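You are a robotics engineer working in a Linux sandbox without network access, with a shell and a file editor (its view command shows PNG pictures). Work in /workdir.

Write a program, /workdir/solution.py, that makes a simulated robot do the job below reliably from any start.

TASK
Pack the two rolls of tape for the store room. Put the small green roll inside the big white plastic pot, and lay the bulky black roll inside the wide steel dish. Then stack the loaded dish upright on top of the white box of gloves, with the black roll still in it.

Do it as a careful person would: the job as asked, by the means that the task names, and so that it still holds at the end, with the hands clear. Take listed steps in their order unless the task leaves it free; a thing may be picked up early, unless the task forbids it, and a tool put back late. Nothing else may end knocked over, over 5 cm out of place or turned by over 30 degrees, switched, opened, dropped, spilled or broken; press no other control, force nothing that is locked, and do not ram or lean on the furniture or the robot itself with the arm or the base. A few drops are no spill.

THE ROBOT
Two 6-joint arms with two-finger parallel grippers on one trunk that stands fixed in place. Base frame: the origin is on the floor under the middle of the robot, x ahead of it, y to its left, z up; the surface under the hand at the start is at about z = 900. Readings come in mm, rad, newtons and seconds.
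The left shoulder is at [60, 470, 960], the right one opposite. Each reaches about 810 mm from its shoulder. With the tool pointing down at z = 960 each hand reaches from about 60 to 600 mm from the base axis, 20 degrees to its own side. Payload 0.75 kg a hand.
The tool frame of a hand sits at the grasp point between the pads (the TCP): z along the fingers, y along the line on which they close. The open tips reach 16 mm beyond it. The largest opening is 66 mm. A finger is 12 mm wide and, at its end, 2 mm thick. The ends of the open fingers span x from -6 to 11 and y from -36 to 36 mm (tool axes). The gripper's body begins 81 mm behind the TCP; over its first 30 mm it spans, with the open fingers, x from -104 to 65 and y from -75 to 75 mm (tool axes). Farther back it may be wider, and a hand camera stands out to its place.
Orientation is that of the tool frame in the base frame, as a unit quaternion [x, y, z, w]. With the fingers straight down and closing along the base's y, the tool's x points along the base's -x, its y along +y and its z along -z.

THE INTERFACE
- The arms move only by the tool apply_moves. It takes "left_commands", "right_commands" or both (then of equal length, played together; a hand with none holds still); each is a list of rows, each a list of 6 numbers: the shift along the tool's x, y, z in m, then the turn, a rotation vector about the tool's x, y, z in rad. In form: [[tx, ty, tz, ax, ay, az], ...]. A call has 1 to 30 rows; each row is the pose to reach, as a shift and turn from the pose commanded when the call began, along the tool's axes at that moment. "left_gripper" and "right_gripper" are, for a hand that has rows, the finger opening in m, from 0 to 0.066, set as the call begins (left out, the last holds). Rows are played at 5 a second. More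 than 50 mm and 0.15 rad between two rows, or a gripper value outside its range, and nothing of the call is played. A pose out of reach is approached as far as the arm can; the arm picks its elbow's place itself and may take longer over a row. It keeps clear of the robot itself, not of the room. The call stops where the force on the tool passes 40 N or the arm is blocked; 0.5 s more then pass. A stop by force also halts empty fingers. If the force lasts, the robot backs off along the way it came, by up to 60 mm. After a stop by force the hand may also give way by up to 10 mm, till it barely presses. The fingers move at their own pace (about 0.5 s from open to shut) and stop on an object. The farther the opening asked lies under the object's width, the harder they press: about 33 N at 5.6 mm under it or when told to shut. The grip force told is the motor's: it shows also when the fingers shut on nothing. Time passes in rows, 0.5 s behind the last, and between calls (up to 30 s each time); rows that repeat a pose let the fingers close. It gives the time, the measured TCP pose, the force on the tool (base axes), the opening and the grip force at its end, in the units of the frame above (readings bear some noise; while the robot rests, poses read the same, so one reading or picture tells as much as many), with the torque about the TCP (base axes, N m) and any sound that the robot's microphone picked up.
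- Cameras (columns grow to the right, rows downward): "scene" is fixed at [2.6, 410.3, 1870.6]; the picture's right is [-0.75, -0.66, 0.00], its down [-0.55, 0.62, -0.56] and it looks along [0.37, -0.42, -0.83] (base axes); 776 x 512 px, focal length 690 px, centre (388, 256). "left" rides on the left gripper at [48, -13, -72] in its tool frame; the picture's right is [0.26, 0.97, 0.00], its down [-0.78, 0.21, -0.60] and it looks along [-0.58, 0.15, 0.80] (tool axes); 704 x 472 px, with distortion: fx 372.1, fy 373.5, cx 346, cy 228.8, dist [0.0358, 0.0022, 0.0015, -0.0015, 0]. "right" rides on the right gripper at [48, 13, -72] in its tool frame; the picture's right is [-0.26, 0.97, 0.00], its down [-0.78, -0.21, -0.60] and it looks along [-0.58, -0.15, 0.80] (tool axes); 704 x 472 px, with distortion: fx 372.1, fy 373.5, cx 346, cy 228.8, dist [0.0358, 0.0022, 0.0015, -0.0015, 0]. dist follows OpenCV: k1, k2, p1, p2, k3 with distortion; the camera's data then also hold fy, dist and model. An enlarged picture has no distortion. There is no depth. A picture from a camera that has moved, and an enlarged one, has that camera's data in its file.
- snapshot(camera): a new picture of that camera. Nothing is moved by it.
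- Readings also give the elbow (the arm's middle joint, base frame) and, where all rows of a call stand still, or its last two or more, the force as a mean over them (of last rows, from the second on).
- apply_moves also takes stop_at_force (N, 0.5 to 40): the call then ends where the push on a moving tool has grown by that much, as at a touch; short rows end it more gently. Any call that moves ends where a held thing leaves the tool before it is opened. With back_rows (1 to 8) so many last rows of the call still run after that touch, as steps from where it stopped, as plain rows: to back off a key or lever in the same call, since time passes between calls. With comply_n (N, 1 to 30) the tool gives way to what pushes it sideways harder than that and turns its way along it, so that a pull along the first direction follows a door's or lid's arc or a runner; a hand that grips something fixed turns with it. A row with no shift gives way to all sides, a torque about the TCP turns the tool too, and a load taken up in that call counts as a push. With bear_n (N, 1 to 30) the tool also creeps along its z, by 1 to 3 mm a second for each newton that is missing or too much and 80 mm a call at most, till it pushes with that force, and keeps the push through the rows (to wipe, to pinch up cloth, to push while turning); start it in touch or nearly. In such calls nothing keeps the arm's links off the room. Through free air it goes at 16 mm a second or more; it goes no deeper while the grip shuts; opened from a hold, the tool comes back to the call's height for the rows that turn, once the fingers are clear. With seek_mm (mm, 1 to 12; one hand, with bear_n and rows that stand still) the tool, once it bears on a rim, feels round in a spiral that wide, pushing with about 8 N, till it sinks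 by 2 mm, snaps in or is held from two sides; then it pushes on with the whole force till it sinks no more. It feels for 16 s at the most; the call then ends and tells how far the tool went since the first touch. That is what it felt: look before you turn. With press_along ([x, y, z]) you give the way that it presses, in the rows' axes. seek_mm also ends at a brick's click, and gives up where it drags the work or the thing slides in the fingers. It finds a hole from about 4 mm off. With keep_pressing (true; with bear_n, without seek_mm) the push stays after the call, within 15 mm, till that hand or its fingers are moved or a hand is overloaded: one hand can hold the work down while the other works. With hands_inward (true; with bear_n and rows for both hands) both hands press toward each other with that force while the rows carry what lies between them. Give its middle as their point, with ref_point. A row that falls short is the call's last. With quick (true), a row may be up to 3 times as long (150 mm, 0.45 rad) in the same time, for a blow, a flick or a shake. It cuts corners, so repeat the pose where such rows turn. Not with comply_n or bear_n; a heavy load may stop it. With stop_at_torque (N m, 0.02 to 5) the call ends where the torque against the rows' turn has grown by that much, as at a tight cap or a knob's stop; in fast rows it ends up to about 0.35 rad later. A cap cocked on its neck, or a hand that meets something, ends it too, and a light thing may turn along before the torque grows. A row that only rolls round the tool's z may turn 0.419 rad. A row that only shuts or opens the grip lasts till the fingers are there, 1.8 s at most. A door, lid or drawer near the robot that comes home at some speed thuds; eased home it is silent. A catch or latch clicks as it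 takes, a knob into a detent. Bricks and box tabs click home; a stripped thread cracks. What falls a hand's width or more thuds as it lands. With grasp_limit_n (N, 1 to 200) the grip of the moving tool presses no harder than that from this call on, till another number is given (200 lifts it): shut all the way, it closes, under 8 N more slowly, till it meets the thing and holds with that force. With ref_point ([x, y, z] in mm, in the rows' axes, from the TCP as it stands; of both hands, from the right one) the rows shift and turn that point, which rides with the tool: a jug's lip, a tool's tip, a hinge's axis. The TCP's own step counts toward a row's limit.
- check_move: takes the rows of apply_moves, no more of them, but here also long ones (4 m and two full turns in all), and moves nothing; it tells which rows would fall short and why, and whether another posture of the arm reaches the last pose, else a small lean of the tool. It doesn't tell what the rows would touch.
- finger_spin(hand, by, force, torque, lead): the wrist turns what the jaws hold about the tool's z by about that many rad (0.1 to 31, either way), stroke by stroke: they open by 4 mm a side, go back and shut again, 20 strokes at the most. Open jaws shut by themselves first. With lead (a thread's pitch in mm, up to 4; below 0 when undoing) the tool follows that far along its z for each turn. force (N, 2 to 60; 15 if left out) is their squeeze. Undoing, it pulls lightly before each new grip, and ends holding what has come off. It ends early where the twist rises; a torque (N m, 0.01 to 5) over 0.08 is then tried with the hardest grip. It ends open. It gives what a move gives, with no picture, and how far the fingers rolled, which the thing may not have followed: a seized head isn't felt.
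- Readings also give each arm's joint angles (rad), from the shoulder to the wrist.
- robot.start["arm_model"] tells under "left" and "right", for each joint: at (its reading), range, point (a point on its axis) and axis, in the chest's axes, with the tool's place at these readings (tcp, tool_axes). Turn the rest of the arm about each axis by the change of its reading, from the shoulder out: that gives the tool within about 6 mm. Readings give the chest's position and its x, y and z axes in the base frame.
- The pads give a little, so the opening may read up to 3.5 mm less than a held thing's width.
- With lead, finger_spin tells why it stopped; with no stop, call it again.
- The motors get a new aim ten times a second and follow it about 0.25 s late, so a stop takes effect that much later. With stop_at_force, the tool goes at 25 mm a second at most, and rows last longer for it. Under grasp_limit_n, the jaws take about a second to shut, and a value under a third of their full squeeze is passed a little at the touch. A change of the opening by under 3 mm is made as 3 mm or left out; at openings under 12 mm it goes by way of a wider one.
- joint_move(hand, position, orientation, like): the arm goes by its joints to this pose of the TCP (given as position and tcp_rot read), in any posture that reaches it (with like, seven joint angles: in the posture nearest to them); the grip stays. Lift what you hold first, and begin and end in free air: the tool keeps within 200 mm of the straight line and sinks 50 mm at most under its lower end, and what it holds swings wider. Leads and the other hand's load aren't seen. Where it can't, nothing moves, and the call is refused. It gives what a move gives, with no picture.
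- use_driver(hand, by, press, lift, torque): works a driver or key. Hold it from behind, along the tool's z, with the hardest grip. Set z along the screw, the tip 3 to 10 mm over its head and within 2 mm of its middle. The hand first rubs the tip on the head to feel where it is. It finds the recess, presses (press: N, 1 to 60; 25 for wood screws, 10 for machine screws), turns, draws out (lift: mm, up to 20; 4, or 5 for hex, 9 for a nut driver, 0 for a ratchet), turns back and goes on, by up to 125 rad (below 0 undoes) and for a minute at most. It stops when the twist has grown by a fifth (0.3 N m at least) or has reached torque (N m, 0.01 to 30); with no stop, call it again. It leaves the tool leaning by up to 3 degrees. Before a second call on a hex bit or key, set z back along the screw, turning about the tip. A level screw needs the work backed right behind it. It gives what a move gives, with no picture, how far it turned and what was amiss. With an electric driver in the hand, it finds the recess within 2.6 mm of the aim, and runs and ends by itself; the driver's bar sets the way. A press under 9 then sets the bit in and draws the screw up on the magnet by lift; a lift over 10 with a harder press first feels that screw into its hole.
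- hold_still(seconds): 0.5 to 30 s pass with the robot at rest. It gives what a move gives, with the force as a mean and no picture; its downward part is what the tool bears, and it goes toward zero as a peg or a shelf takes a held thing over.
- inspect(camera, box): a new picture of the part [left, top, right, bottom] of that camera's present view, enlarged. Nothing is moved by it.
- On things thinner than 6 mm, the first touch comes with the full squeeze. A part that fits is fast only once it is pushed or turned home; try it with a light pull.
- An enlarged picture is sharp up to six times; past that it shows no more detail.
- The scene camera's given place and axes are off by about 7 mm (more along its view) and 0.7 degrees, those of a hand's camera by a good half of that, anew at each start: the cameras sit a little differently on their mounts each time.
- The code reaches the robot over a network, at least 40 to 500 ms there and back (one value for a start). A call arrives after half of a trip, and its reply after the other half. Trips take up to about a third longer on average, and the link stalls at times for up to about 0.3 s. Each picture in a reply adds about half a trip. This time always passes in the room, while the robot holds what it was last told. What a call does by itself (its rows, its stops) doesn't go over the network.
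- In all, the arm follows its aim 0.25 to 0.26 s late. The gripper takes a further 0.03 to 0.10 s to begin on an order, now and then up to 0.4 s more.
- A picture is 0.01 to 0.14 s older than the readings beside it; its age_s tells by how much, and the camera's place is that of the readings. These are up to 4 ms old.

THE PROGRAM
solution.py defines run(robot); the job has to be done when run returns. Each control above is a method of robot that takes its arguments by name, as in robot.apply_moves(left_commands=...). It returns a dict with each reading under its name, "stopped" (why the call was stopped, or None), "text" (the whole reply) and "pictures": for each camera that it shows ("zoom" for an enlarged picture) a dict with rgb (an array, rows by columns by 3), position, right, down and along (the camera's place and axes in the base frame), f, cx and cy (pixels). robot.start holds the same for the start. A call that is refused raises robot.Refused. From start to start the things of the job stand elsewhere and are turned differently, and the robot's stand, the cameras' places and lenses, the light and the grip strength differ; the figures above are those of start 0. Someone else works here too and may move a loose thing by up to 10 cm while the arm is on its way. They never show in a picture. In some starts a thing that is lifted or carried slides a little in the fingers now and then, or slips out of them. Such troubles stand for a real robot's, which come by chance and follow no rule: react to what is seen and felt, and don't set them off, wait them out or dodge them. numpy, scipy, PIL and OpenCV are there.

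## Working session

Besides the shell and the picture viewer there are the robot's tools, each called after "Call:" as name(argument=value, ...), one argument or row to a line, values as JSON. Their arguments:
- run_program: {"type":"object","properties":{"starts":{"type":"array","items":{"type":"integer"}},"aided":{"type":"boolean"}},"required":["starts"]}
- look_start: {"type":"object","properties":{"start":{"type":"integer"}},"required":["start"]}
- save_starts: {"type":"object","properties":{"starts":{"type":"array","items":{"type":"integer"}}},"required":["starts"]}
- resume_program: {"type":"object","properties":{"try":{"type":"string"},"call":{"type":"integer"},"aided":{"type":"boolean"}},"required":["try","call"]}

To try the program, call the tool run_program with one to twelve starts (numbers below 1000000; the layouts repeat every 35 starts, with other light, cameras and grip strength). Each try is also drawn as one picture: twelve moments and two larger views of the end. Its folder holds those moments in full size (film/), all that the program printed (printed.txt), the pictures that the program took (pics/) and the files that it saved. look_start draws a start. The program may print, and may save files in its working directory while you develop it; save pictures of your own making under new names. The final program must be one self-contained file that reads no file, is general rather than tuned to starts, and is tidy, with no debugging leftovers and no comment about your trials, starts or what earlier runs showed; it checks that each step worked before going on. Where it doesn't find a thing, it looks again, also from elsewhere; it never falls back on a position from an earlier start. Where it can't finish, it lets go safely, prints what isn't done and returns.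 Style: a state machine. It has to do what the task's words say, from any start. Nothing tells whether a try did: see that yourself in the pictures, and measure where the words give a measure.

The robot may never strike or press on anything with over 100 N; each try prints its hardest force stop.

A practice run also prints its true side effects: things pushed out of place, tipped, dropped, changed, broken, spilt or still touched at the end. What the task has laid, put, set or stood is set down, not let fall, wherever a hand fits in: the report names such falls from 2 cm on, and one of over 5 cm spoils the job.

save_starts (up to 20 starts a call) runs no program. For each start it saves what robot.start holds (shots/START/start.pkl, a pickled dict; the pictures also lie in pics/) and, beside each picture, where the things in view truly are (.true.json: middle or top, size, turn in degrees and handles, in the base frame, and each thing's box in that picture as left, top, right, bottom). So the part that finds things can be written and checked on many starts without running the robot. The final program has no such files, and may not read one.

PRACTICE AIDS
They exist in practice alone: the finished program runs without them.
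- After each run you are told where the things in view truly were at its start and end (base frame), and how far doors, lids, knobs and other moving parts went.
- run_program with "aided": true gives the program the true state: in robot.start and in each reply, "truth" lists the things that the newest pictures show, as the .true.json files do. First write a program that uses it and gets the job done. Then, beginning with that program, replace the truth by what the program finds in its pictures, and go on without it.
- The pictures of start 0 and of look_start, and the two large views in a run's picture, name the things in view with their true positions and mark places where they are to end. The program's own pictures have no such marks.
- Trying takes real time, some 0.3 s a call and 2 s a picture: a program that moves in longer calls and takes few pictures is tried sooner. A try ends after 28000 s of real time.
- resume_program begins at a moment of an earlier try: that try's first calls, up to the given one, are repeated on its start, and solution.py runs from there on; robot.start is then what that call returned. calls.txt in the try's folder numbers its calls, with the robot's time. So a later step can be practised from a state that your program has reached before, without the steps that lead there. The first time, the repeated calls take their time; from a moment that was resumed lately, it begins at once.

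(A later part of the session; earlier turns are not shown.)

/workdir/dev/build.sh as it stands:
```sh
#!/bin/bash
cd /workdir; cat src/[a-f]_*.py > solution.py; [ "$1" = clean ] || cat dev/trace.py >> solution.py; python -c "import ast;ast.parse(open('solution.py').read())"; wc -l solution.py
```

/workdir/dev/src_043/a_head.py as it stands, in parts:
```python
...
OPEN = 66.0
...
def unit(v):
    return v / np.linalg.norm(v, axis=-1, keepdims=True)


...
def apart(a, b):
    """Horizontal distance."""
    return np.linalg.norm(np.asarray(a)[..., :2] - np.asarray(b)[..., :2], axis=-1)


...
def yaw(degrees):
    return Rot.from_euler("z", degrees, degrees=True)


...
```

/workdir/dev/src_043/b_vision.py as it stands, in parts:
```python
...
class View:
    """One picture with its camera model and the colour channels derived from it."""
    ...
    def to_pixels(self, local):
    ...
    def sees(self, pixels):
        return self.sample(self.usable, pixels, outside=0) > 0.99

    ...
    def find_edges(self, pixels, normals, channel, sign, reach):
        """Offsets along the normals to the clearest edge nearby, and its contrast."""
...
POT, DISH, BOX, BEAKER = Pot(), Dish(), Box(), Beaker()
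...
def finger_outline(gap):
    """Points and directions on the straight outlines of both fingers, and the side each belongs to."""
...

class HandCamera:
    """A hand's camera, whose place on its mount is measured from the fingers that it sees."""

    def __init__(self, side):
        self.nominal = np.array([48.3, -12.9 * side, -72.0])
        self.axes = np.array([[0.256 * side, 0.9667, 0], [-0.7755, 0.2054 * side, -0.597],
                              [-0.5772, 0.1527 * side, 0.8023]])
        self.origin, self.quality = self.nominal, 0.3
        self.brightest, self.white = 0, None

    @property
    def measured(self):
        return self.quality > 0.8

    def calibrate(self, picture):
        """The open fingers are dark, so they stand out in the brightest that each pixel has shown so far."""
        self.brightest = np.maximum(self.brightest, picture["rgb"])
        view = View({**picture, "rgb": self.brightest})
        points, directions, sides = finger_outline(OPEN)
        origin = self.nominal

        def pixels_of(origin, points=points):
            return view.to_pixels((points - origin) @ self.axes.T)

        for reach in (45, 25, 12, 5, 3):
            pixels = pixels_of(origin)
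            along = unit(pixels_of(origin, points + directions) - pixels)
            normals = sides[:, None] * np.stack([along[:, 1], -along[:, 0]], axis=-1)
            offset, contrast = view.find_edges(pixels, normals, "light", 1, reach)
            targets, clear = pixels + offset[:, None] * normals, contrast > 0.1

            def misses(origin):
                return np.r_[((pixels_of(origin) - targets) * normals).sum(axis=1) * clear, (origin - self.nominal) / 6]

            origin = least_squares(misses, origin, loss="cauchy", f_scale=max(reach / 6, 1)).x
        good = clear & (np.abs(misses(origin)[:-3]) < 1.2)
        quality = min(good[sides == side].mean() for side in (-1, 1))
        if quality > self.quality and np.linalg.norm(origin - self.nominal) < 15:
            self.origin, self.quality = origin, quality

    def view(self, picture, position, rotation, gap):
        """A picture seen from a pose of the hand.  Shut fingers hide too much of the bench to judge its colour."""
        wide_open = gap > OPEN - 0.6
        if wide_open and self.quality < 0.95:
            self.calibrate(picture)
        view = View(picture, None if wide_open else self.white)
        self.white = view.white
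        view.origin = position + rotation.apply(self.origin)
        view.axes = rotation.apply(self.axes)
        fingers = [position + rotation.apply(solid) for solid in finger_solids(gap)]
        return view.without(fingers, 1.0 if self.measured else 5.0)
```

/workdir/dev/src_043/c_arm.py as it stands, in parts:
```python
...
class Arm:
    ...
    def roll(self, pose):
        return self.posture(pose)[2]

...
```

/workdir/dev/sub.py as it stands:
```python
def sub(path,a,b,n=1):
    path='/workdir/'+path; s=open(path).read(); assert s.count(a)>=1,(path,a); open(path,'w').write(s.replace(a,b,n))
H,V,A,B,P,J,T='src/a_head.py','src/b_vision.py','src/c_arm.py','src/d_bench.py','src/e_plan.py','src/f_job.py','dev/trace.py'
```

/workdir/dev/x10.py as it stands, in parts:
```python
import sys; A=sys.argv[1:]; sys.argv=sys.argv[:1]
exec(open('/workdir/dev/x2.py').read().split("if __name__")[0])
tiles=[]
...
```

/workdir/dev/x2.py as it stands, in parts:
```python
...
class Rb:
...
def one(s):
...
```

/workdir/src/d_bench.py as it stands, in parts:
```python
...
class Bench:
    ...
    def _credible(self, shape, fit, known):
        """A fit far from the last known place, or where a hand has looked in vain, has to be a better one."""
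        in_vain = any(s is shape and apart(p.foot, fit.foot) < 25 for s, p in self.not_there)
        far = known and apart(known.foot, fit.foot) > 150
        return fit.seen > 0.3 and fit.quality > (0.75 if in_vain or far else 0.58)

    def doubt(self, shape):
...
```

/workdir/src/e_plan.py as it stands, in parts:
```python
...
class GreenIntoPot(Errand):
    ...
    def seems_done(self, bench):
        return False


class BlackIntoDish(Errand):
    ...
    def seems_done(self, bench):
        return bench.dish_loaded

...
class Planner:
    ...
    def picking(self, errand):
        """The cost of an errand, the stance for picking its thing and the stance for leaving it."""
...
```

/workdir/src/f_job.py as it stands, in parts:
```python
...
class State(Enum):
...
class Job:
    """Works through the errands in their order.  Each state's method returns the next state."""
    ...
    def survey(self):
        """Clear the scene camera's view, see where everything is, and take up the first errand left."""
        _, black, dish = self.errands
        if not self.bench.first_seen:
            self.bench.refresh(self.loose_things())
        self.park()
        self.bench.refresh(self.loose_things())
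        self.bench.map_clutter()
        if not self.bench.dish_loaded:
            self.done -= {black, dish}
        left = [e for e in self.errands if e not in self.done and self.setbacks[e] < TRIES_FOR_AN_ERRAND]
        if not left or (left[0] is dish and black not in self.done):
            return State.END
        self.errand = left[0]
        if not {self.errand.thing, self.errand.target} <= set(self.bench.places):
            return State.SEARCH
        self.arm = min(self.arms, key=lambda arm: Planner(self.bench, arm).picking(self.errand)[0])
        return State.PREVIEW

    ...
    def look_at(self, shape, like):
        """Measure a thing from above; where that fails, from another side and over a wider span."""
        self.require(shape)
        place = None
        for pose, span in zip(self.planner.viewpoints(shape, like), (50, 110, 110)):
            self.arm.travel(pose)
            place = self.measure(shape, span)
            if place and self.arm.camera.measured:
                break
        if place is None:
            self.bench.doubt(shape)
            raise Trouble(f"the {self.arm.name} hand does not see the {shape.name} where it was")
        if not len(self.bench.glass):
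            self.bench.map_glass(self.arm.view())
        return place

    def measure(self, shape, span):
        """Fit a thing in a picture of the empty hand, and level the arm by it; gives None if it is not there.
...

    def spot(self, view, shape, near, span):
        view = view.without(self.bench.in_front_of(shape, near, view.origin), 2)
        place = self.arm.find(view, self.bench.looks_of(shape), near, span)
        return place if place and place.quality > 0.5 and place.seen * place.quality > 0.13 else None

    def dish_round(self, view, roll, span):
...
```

View /workdir/view/a.png

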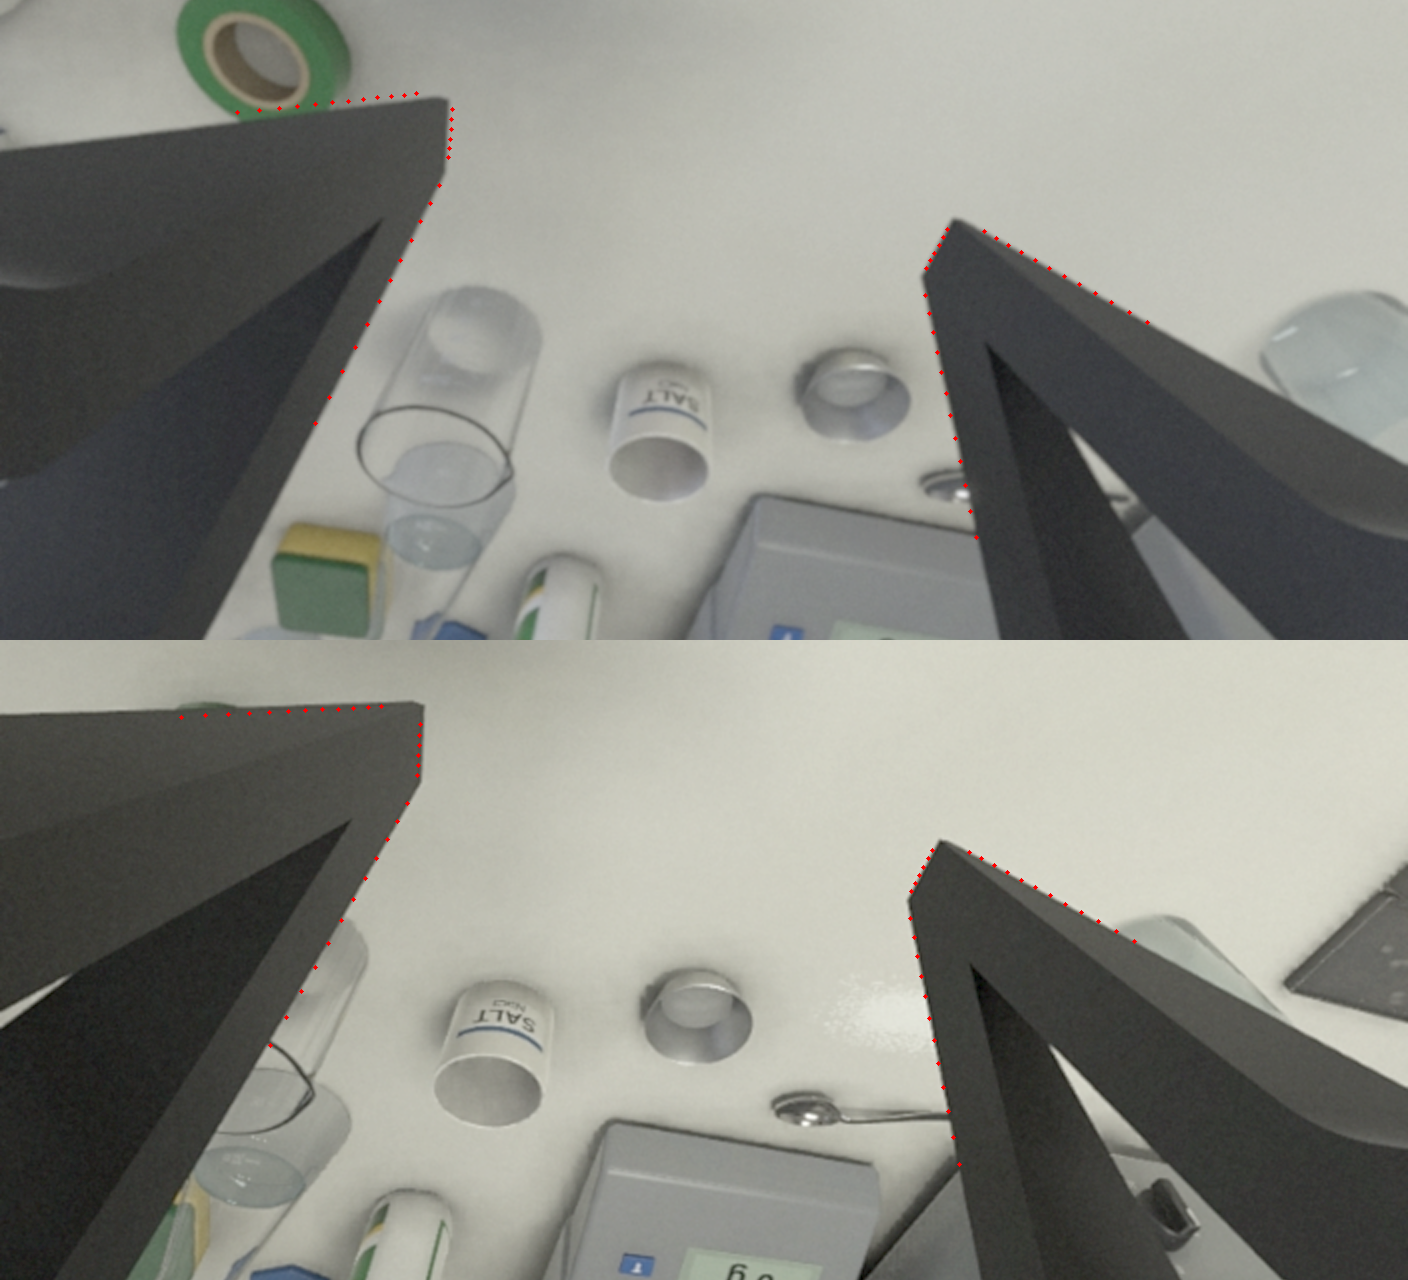

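```bash
cd /workdir && export OMP_NUM_THREADS=1 OPENBLAS_NUM_THREADS=1; python - <<'EOF'
import sys; sys.path.insert(0,'/workdir/dev')
from sub import *
s=open('/workdir/'+V).read()
a=s.index('class HandCamera'); b=s.index('    def view(self, picture, position, rotation, gap)')
new='''class HandCamera:
    """A hand's camera, whose place and roll on its mount are measured from the fingers that it sees."""

    def __init__(self, side):
        origin = np.array([48.3, -12.9 * side, -72.0])
        axes = np.array([[0.256 * side, 0.9667, 0], [-0.7755, 0.2054 * side, -0.597], [-0.5772, 0.1527 * side, 0.8023]])
        self.origin, self.axes = self.nominal = origin, axes
        self.quality, self.brightest, self.white = 0.3, 0, None

    @property
    def measured(self):
        return self.quality > 0.8

    def _mounted(self, error):
        """The origin and the axes for an error of three shifts and a roll."""
        origin, axes = self.nominal
        return origin + error[:3], yaw(error[3]).as_matrix() @ axes

    def calibrate(self, picture):
        """The open fingers are dark, so they stand out in the brightest that each pixel has shown so far."""
        self.brightest = np.maximum(self.brightest, picture["rgb"])
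        view = View({**picture, "rgb": self.brightest})
        points, directions, sides = finger_outline(OPEN)
        error = np.zeros(4)

        def pixels_of(error, points=points):
            origin, axes = self._mounted(error)
            return view.to_pixels((points - origin) @ axes.T)

        for reach in (45, 25, 12, 5, 3):
            pixels = pixels_of(error)
            along = unit(pixels_of(error, points + directions) - pixels)
            normals = sides[:, None] * np.stack([along[:, 1], -along[:, 0]], axis=-1)
            offset, contrast = view.find_edges(pixels, normals, "light", 1, reach)
            targets, clear = pixels + offset[:, None] * normals, contrast > 0.1

            def misses(error):
                return np.r_[((pixels_of(error) - targets) * normals).sum(axis=1) * clear, error / (6, 6, 6, 3 / reach)]

            error = least_squares(misses, error, loss="cauchy", f_scale=max(reach / 6, 1)).x
        good = clear & (np.abs(misses(error)[:-4]) < 1.2)
        quality = min(good[sides == side].mean() for side in (-1, 1))
        if quality > self.quality and np.linalg.norm(error[:3]) < 15 and abs(error[3]) < 3:
            (self.origin, self.axes), self.quality = self._mounted(error), quality

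'''
open('/workdir/'+V,'w').write(s[:a]+new+s[b:])
EOF
cat > dev/x9.py <<'EOF'
import sys; A=sys.argv[1:]; sys.argv=sys.argv[:1]
exec(open('/workdir/dev/x2.py').read().split("if __name__")[0])
np.set_printoptions(precision=1)
for s in [int(a) for a in A] or sorted(map(int,os.listdir('/workdir/shots'))):
    job=Job(Rb(s)); st=job.link.robot.start
    print(s,*['%s q%.2f %s roll%.2f'%(a.name,a.camera.quality,a.camera.origin-a.camera.nominal[0],np.degrees(np.arcsin((a.camera.axes@a.camera.nominal[1].T)[1,0]))) for a in job.arms])
EOF
python dev/x9.py > /tmp/cal2.txt; python - <<'EOF'
import re,numpy as np
def rd(f):
    d={}
    for l in open(f):
        s=l.split()[0]
        for m in re.finditer(r'(left|right) q(\S+) \[(.*?)\] (roll(\S+))?',l): d[s,m[1]]=(float(m[2]),np.array(m[3].split(),float),float(m[5] or 0))
    return d
a,b=rd('/tmp/cal.txt'),rd('/tmp/cal2.txt')
for side in ('left','right'):
    K=[k for k in a if k[1]==side]
    print(side,'old<=.8:',sum(a[k][0]<=.8 for k in K),'new:',sum(b[k][0]<=.8 for k in K),len(K),'roll sd',np.std([b[k][2] for k in K if b[k][0]>.8]).round(2),np.mean([b[k][2] for k in K if b[k][0]>.8]).round(2))
for k in a:
    if b[k][0]<=.8 or np.linalg.norm(a[k][1]-b[k][1])>1.2: print(k,a[k][:2],b[k])
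EOF
```

```text
left old<=.8: 23 new: 2 155 roll sd 0.24 0.01
right old<=.8: 95 new: 85 155 roll sd 0.23 0.07
('3', 'left') (0.7, array([8.4, 1.7, 0.6])) (0.7, array([8.4, 1.7, 0.6]), 0.02)
('4', 'right') (0.53, array([-6.3, -1.2,  4.2])) (0.73, array([-6.3, -1.3,  4. ]), 0.35)
('5', 'right') (0.8, array([-1.6, -0. , -2.7])) (0.8, array([-1.6, -0. , -2.7]), 0.05)
('6', 'right') (0.47, array([-2.8, -0.7, 10.8])) (0.8, array([-3. , -0.7, 10.7]), -0.44)
('7', 'right') (0.47, array([-1.8,  0.1,  3.5])) (0.67, array([-1.8,  0.1,  3.8]), -0.3)
('8', 'right') (0.47, array([-3.5,  1.7,  3.6])) (0.53, array([-3.4,  1.6,  3.1]), 0.27)
('9', 'right') (0.6, array([-1.8,  1.9,  0.2])) (0.6, array([-1.8,  1.9,  0.1]), 0.09)
('10', 'right') (0.5, array([-1.7, -2.3, -1.6])) (0.67, array([-1.7, -2.2, -1.7]), -0.25)
('12', 'right') (0.4, array([-1. ,  0.4, -5.1])) (0.57, array([-1. ,  0.4, -4.2]), -0.55)
('15', 'right') (0.67, array([0.7, 0.6, 0.6])) (0.67, array([0.7, 0.6, 0.6]), -0.07)
('16', 'right') (0.57, array([-4.6, -3.2,  0.9])) (0.57, array([-4.6, -3.1,  1. ]), -0.08)
('18', 'right') (0.5, array([-0.6,  3.6, -8.2])) (0.5, array([-0.6,  3.6, -8. ]), -0.16)
('21', 'right') (0.4, array([ 0.2,  1.9, -2.6])) (0.4, array([ 0.2,  1.9, -2.4]), -0.08)
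('22', 'right') (0.3, array([0., 0., 0.])) (0.3, array([0., 0., 0.]), -0.0)
('24', 'right') (0.47, array([-0.1, -2.3,  1.6])) (0.47, array([-0.1, -2.2,  1.8]), -0.14)
('25', 'right') (0.6, array([-0.2,  0.6,  0.3])) (0.63, array([-0.2,  0.6,  0.3]), -0.09)
('28', 'right') (0.57, array([ 1. , -0.3, -4.4])) (0.57, array([ 1. , -0.3, -4.4]), -0.01)
('29', 'right') (0.53, array([-2.5,  2.1,  0.2])) (0.7, array([-2.5,  2.1, -0. ]), 0.27)
('32', 'right') (0.37, array([-3.8,  1.8, -5.7])) (0.5, array([-2.9,  1.2, -2.8]), 1.59)
('33', 'right') (0.53, array([ 1. , -2.4,  0.7])) (0.53, array([ 1. , -2.3,  0.9]), -0.17)
('34', 'left') (0.83, array([-0.1,  0.9,  2.2])) (0.8, array([-0.1,  0.8,  2.1]), 0.17)
('20000', 'right') (0.8, array([ 1.5, -0.6,  7.4])) (0.8, array([ 1.5, -0.6,  7.4]), -0.1)
('20001', 'right') (0.4, array([ 4.1,  2.1, -4. ])) (0.3, array([0., 0., 0.]), -0.0)
('20002', 'right') (0.7, array([-5.5, -1.3,  6.2])) (0.7, array([-5.5, -1.3,  6.4]), -0.22)
('20003', 'right') (0.53, array([-0.1,  3.9, -3. ])) (0.6, array([-0.2,  3.9, -3.2]), 0.26)
('20006', 'right') (0.57, array([-0.9, -4.3, -1.2])) (0.6, array([-1. , -4.3, -1.5]), 0.31)
('20007', 'right') (0.33, array([-5.2, -0.2, -2. ])) (0.3, array([0., 0., 0.]), -0.0)
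('20009', 'right') (0.4, array([ 4.7,  2.4, -4.8])) (0.3, array([0., 0., 0.]), -0.0)
('20010', 'right') (0.5, array([-0.4, -3.1,  3.3])) (0.5, array([-0.4, -3.1,  3.3]), 0.01)
('20011', 'right') (0.67, array([-2.1, -0.9, -0.1])) (0.7, array([-2.1, -0.8, -0. ]), -0.2)
('20012', 'right') (0.37, array([ 2.9, -3.1, -5. ])) (0.67, array([ 2.9, -3.2, -4.4]), 0.51)
('20013', 'right') (0.47, array([ 1.8,  5.6, -8.5])) (0.67, array([ 1.8,  5.6, -8.2]), -0.35)
('20014', 'right') (0.5, array([-2.6, -3.1,  1.6])) (0.5, array([-2.6, -3.1,  1.7]), -0.04)
('20017', 'right') (0.3, array([0., 0., 0.])) (0.3, array([0., 0., 0.]), -0.0)
('20018', 'right') (0.4, array([-5.6, -3. ,  7.1])) (0.67, array([-5.6, -2.9,  7.8]), -0.49)
('20024', 'right') (0.7, array([-6.3, -0.8,  0.5])) (0.7, array([-6.3, -0.8,  0.5]), 0.13)
('20025', 'right') (0.7, array([ 1.6, -2. , -0.6])) (0.7, array([ 1.6, -2. , -0.6]), -0.0)
('20026', 'right') (0.5, array([-4. ,  0.5, -3.5])) (0.57, array([-4. ,  0.5, -3.9]), 0.3)
('20027', 'right') (0.4, array([ 0.8, -0.4, -1.6])) (0.67, array([ 0.7, -0.5, -2. ]), 0.42)
('20028', 'right') (0.7, array([-6.1, -1.2, -1.4])) (0.73, array([-6.1, -1.1, -1.2]), -0.15)
('20029', 'right') (0.63, array([-1.3, -2.1,  0.9])) (0.67, array([-1.4, -2.1,  0.8]), -0.19)
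('20030', 'right') (0.5, array([ 3.2,  2.3, -9.8])) (0.6, array([  3.1,   2.4, -10.1]), -0.28)
('20036', 'right') (0.47, array([-4.9,  5.4,  3.7])) (0.6, array([-4.8,  5.4,  3.2]), 0.29)
('20038', 'right') (0.73, array([-1.2,  1.8,  1.9])) (0.73, array([-1.2,  1.8,  1.9]), 0.05)
('20041', 'right') (0.5, array([-3.5, -0.9,  6.3])) (0.47, array([-3.5, -0.9,  6.1]), 0.17)
('20042', 'right') (0.3, array([0., 0., 0.])) (0.3, array([0., 0., 0.]), -0.0)
('20044', 'right') (0.4, array([-2.2, -2.6,  2.1])) (0.5, array([-2.2, -2.7,  1.5]), 0.38)
('20045', 'right') (0.47, array([ 2. , -2.5, -0.1])) (0.47, array([ 2. , -2.5, -0.1]), -0.01)
('20046', 'right') (0.57, array([ 1.8, -0.8, -1.1])) (0.6, array([ 1.9, -0.8, -1. ]), -0.19)
('20048', 'right') (0.77, array([-0.4,  5. ,  4.1])) (0.77, array([-0.4,  5. ,  4.1]), 0.15)
('20049', 'right') (0.53, array([-2.9, -1.7, -2. ])) (0.53, array([-2.9, -1.7, -2.3]), 0.18)
('20052', 'right') (0.3, array([0., 0., 0.])) (0.3, array([0., 0., 0.]), -0.0)
('20053', 'right') (0.4, array([ 2.3,  3.6, -2.4])) (0.5, array([ 2.4,  3.5, -2.9]), 0.34)
('20060', 'right') (0.63, array([-3.4,  2.5,  4.1])) (0.77, array([-3.5,  2.5,  4. ]), -0.26)
('20061', 'right') (0.7, array([-2.4, -1.4,  2.2])) (0.7, array([-2.4, -1.4,  2.1]), 0.23)
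('20062', 'right') (0.67, array([-0.8, -0.1,  4.4])) (0.67, array([-0.8, -0.2,  4.4]), 0.24)
('20063', 'right') (0.6, array([3.4, 1.1, 2.6])) (0.6, array([3.3, 1.1, 2.7]), -0.08)
('20064', 'right') (0.53, array([-2.6, -0.3,  0.6])) (0.57, array([-2.7, -0.2,  0.9]), -0.36)
('20065', 'right') (0.47, array([ 6. ,  3.8, -7.4])) (0.67, array([ 6.1,  3.7, -7.2]), 0.27)
('20067', 'right') (0.77, array([-1.8, -3.9,  7.2])) (0.77, array([-1.8, -3.9,  7.2]), 0.16)
('20071', 'right') (0.67, array([-7. , -0.4,  4. ])) (0.63, array([-7. , -0.4,  4. ]), -0.02)
('20072', 'right') (0.67, array([-7.2, -3.4,  4.5])) (0.67, array([-7.2, -3.3,  4.6]), -0.13)
('20073', 'right') (0.4, array([-0.9, -2.4,  3.7])) (0.6, array([-0.8, -2.3,  4.1]), -0.4)
('20076', 'right') (0.67, array([-8.1, -1.3,  4.1])) (0.73, array([-8.1, -1.4,  4. ]), 0.21)
('20077', 'right') (0.3, array([0., 0., 0.])) (0.3, array([0., 0., 0.]), -0.0)
('20079', 'right') (0.4, array([ 4.4,  1.5, -7.5])) (0.3, array([0., 0., 0.]), -0.0)
('20080', 'right') (0.4, array([-0.1, -5.4, -1.9])) (0.43, array([-0.3, -5.5, -2.9]), 0.59)
('20082', 'right') (0.53, array([-5.2, -1.6, -2.1])) (0.6, array([-5.2, -1.7, -1.9]), 0.22)
('20083', 'right') (0.57, array([0.5, 3. , 2.6])) (0.57, array([0.4, 3. , 2.8]), -0.22)
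('20084', 'right') (0.6, array([-5.1, -1.1,  3.2])) (0.6, array([-5.1, -1. ,  3.4]), -0.13)
('20086', 'right') (0.73, array([ 2.3, -1.3,  2.7])) (0.77, array([ 2.3, -1.3,  2.6]), -0.23)
('20087', 'right') (0.3, array([0., 0., 0.])) (0.43, array([-3.4,  3.4, -5.4]), 1.4)
('20088', 'right') (0.43, array([-4.2,  3.2,  2.4])) (0.6, array([-4.2,  3.1,  2. ]), 0.33)
('20096', 'right') (0.63, array([-4.2, -1.7,  2.8])) (0.67, array([-4.2, -1.7,  2.9]), -0.11)
('20097', 'right') (0.63, array([-2.4,  0.1,  0.7])) (0.63, array([-2.4,  0.1,  0.7]), -0.03)
('20098', 'right') (0.8, array([-1.4,  2.1, -2.6])) (0.77, array([-1.5,  2.2, -2.3]), -0.29)
('20099', 'right') (0.7, array([-1.7,  0.2,  0.6])) (0.7, array([-1.8,  0.2,  0.7]), -0.17)
('20100', 'right') (0.7, array([ 1.1,  3.1, -3.4])) (0.7, array([ 1.1,  3.1, -3.4]), -0.06)
('20102', 'right') (0.6, array([ 1.5,  2.1, -3.9])) (0.6, array([ 1.5,  2.1, -4. ]), 0.09)
('20106', 'right') (0.47, array([ 1. ,  2.5, -0.1])) (0.5, array([ 1. ,  2.5, -0.2]), 0.09)
('20108', 'right') (0.4, array([-8.2, -3. ,  5.8])) (0.53, array([-8.2, -3.1,  5.2]), 0.41)
('20111', 'right') (0.6, array([ 5.6, -2.7, -4.8])) (0.6, array([ 5.6, -2.7, -4.8]), 0.1)
('20112', 'right') (0.3, array([0., 0., 0.])) (0.3, array([0., 0., 0.]), -0.0)
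('20114', 'right') (0.43, array([-0.2, -0.3,  4. ])) (0.3, array([0., 0., 0.]), -0.0)
('20115', 'right') (0.57, array([0.9, 0.3, 5.2])) (0.57, array([0.9, 0.2, 5. ]), 0.23)
('20116', 'right') (0.6, array([-1.8,  0.1,  0. ])) (0.67, array([-1.7,  0.1,  0.1]), -0.22)
('20118', 'right') (0.57, array([-2.5, -2.3,  0.9])) (0.57, array([-2.5, -2.3,  0.7]), 0.1)
```

```bash
cd /workdir && export OMP_NUM_THREADS=1 OPENBLAS_NUM_THREADS=1; python - <<'EOF'
import sys; sys.path.insert(0,'/workdir/dev')
from sub import *
sub(V,'error / (6, 6, 6, 3 / reach)]','error / (6, 6, 6, 0.6)]')
sub(V,'abs(error[3]) < 3:','abs(error[3]) < 1.2:')
sub(J,'''            place = self.measure(shape, span)
            if place and self.arm.camera.measured:''','''            place = self.measure(shape, span) or place
            if place and self.arm.camera.measured:''')
sub(J,'''    def spot(self, view, shape, near, span):
''','''    def spot(self, view, shape, near, span):
        """A good fit of a thing near a place, or None.  The plain dish is the easiest to mistake."""
''')
sub(J,'''        return place if place and place.quality > 0.5 and place.seen * place.quality > 0.13 else None
''','''        least = 0.64 if shape is DISH else 0.5
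        return place if place and place.quality > least and place.seen * place.quality > 0.13 else None
''')
sub(J,'''picking(self.errand)[0])
        return State.PREVIEW''','''picking(self.errand)[0])
        return State.CHECK if self.errand.seems_done(self.bench) else State.PREVIEW''')
sub(B,'''        """A fit far from the last known place, or where a hand has looked in vain, has to be a better one."""
        in_vain = any(s is shape and apart(p.foot, fit.foot) < 25 for s, p in self.not_there)
        far = known and apart(known.foot, fit.foot) > 150
        return fit.seen > 0.3 and fit.quality > (0.75 if in_vain or far else 0.58)
''','''        """A fit has to be a better one far from the known place, half hidden, or where a hand has looked in vain."""
        in_vain = any(s is shape and apart(p.foot, fit.foot) < 25 for s, p in self.not_there)
        unlikely = apart(known.foot, fit.foot) > 150 if known else fit.seen < 0.5
        return fit.seen > 0.3 and fit.quality > (0.75 if in_vain or unlikely else 0.58)
''')
EOF
awk 'length>120' src/*.py; python dev/x9.py > /tmp/cal2.txt; awk '{print $3}' /tmp/cal2.txt | sort | head -8 | tr '\n' ' '; dev/build.sh; (python dev/x2.py $(seq 20041 20118) > /tmp/x2b.txt 2>&1; echo done >> /tmp/x2b.txt); cat /tmp/x2b.txt
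```

```text
q0.70 q0.80 q0.83 q0.83 q0.83 q0.83 q0.83 q0.87 2085 solution.py
20042 22 green MISS
20046 26 green MISS; pot MISS
20048 28 green MISS
20049 29 black MISS; dish MISS
20050 30 black MISS; dish WRONG q0.65
20054 34 box o MISS
20060 5 black MISS
20062 7 green MISS; black MISS
20063 8 pot MISS
20069 14 green MISS
20071 16 black MISS
20077 22 green MISS
20080 25 dish WRONG q0.61
20081 26 black MISS
20085 30 black MISS
20086 31 black MISS
20087 32 black MISS
20089 34 green MISS; black MISS
20102 12 dish MISS
20113 23 black MISS
20114 24 green MISS
20116 26 dish WRONG q0.64; box o MISS
done
```

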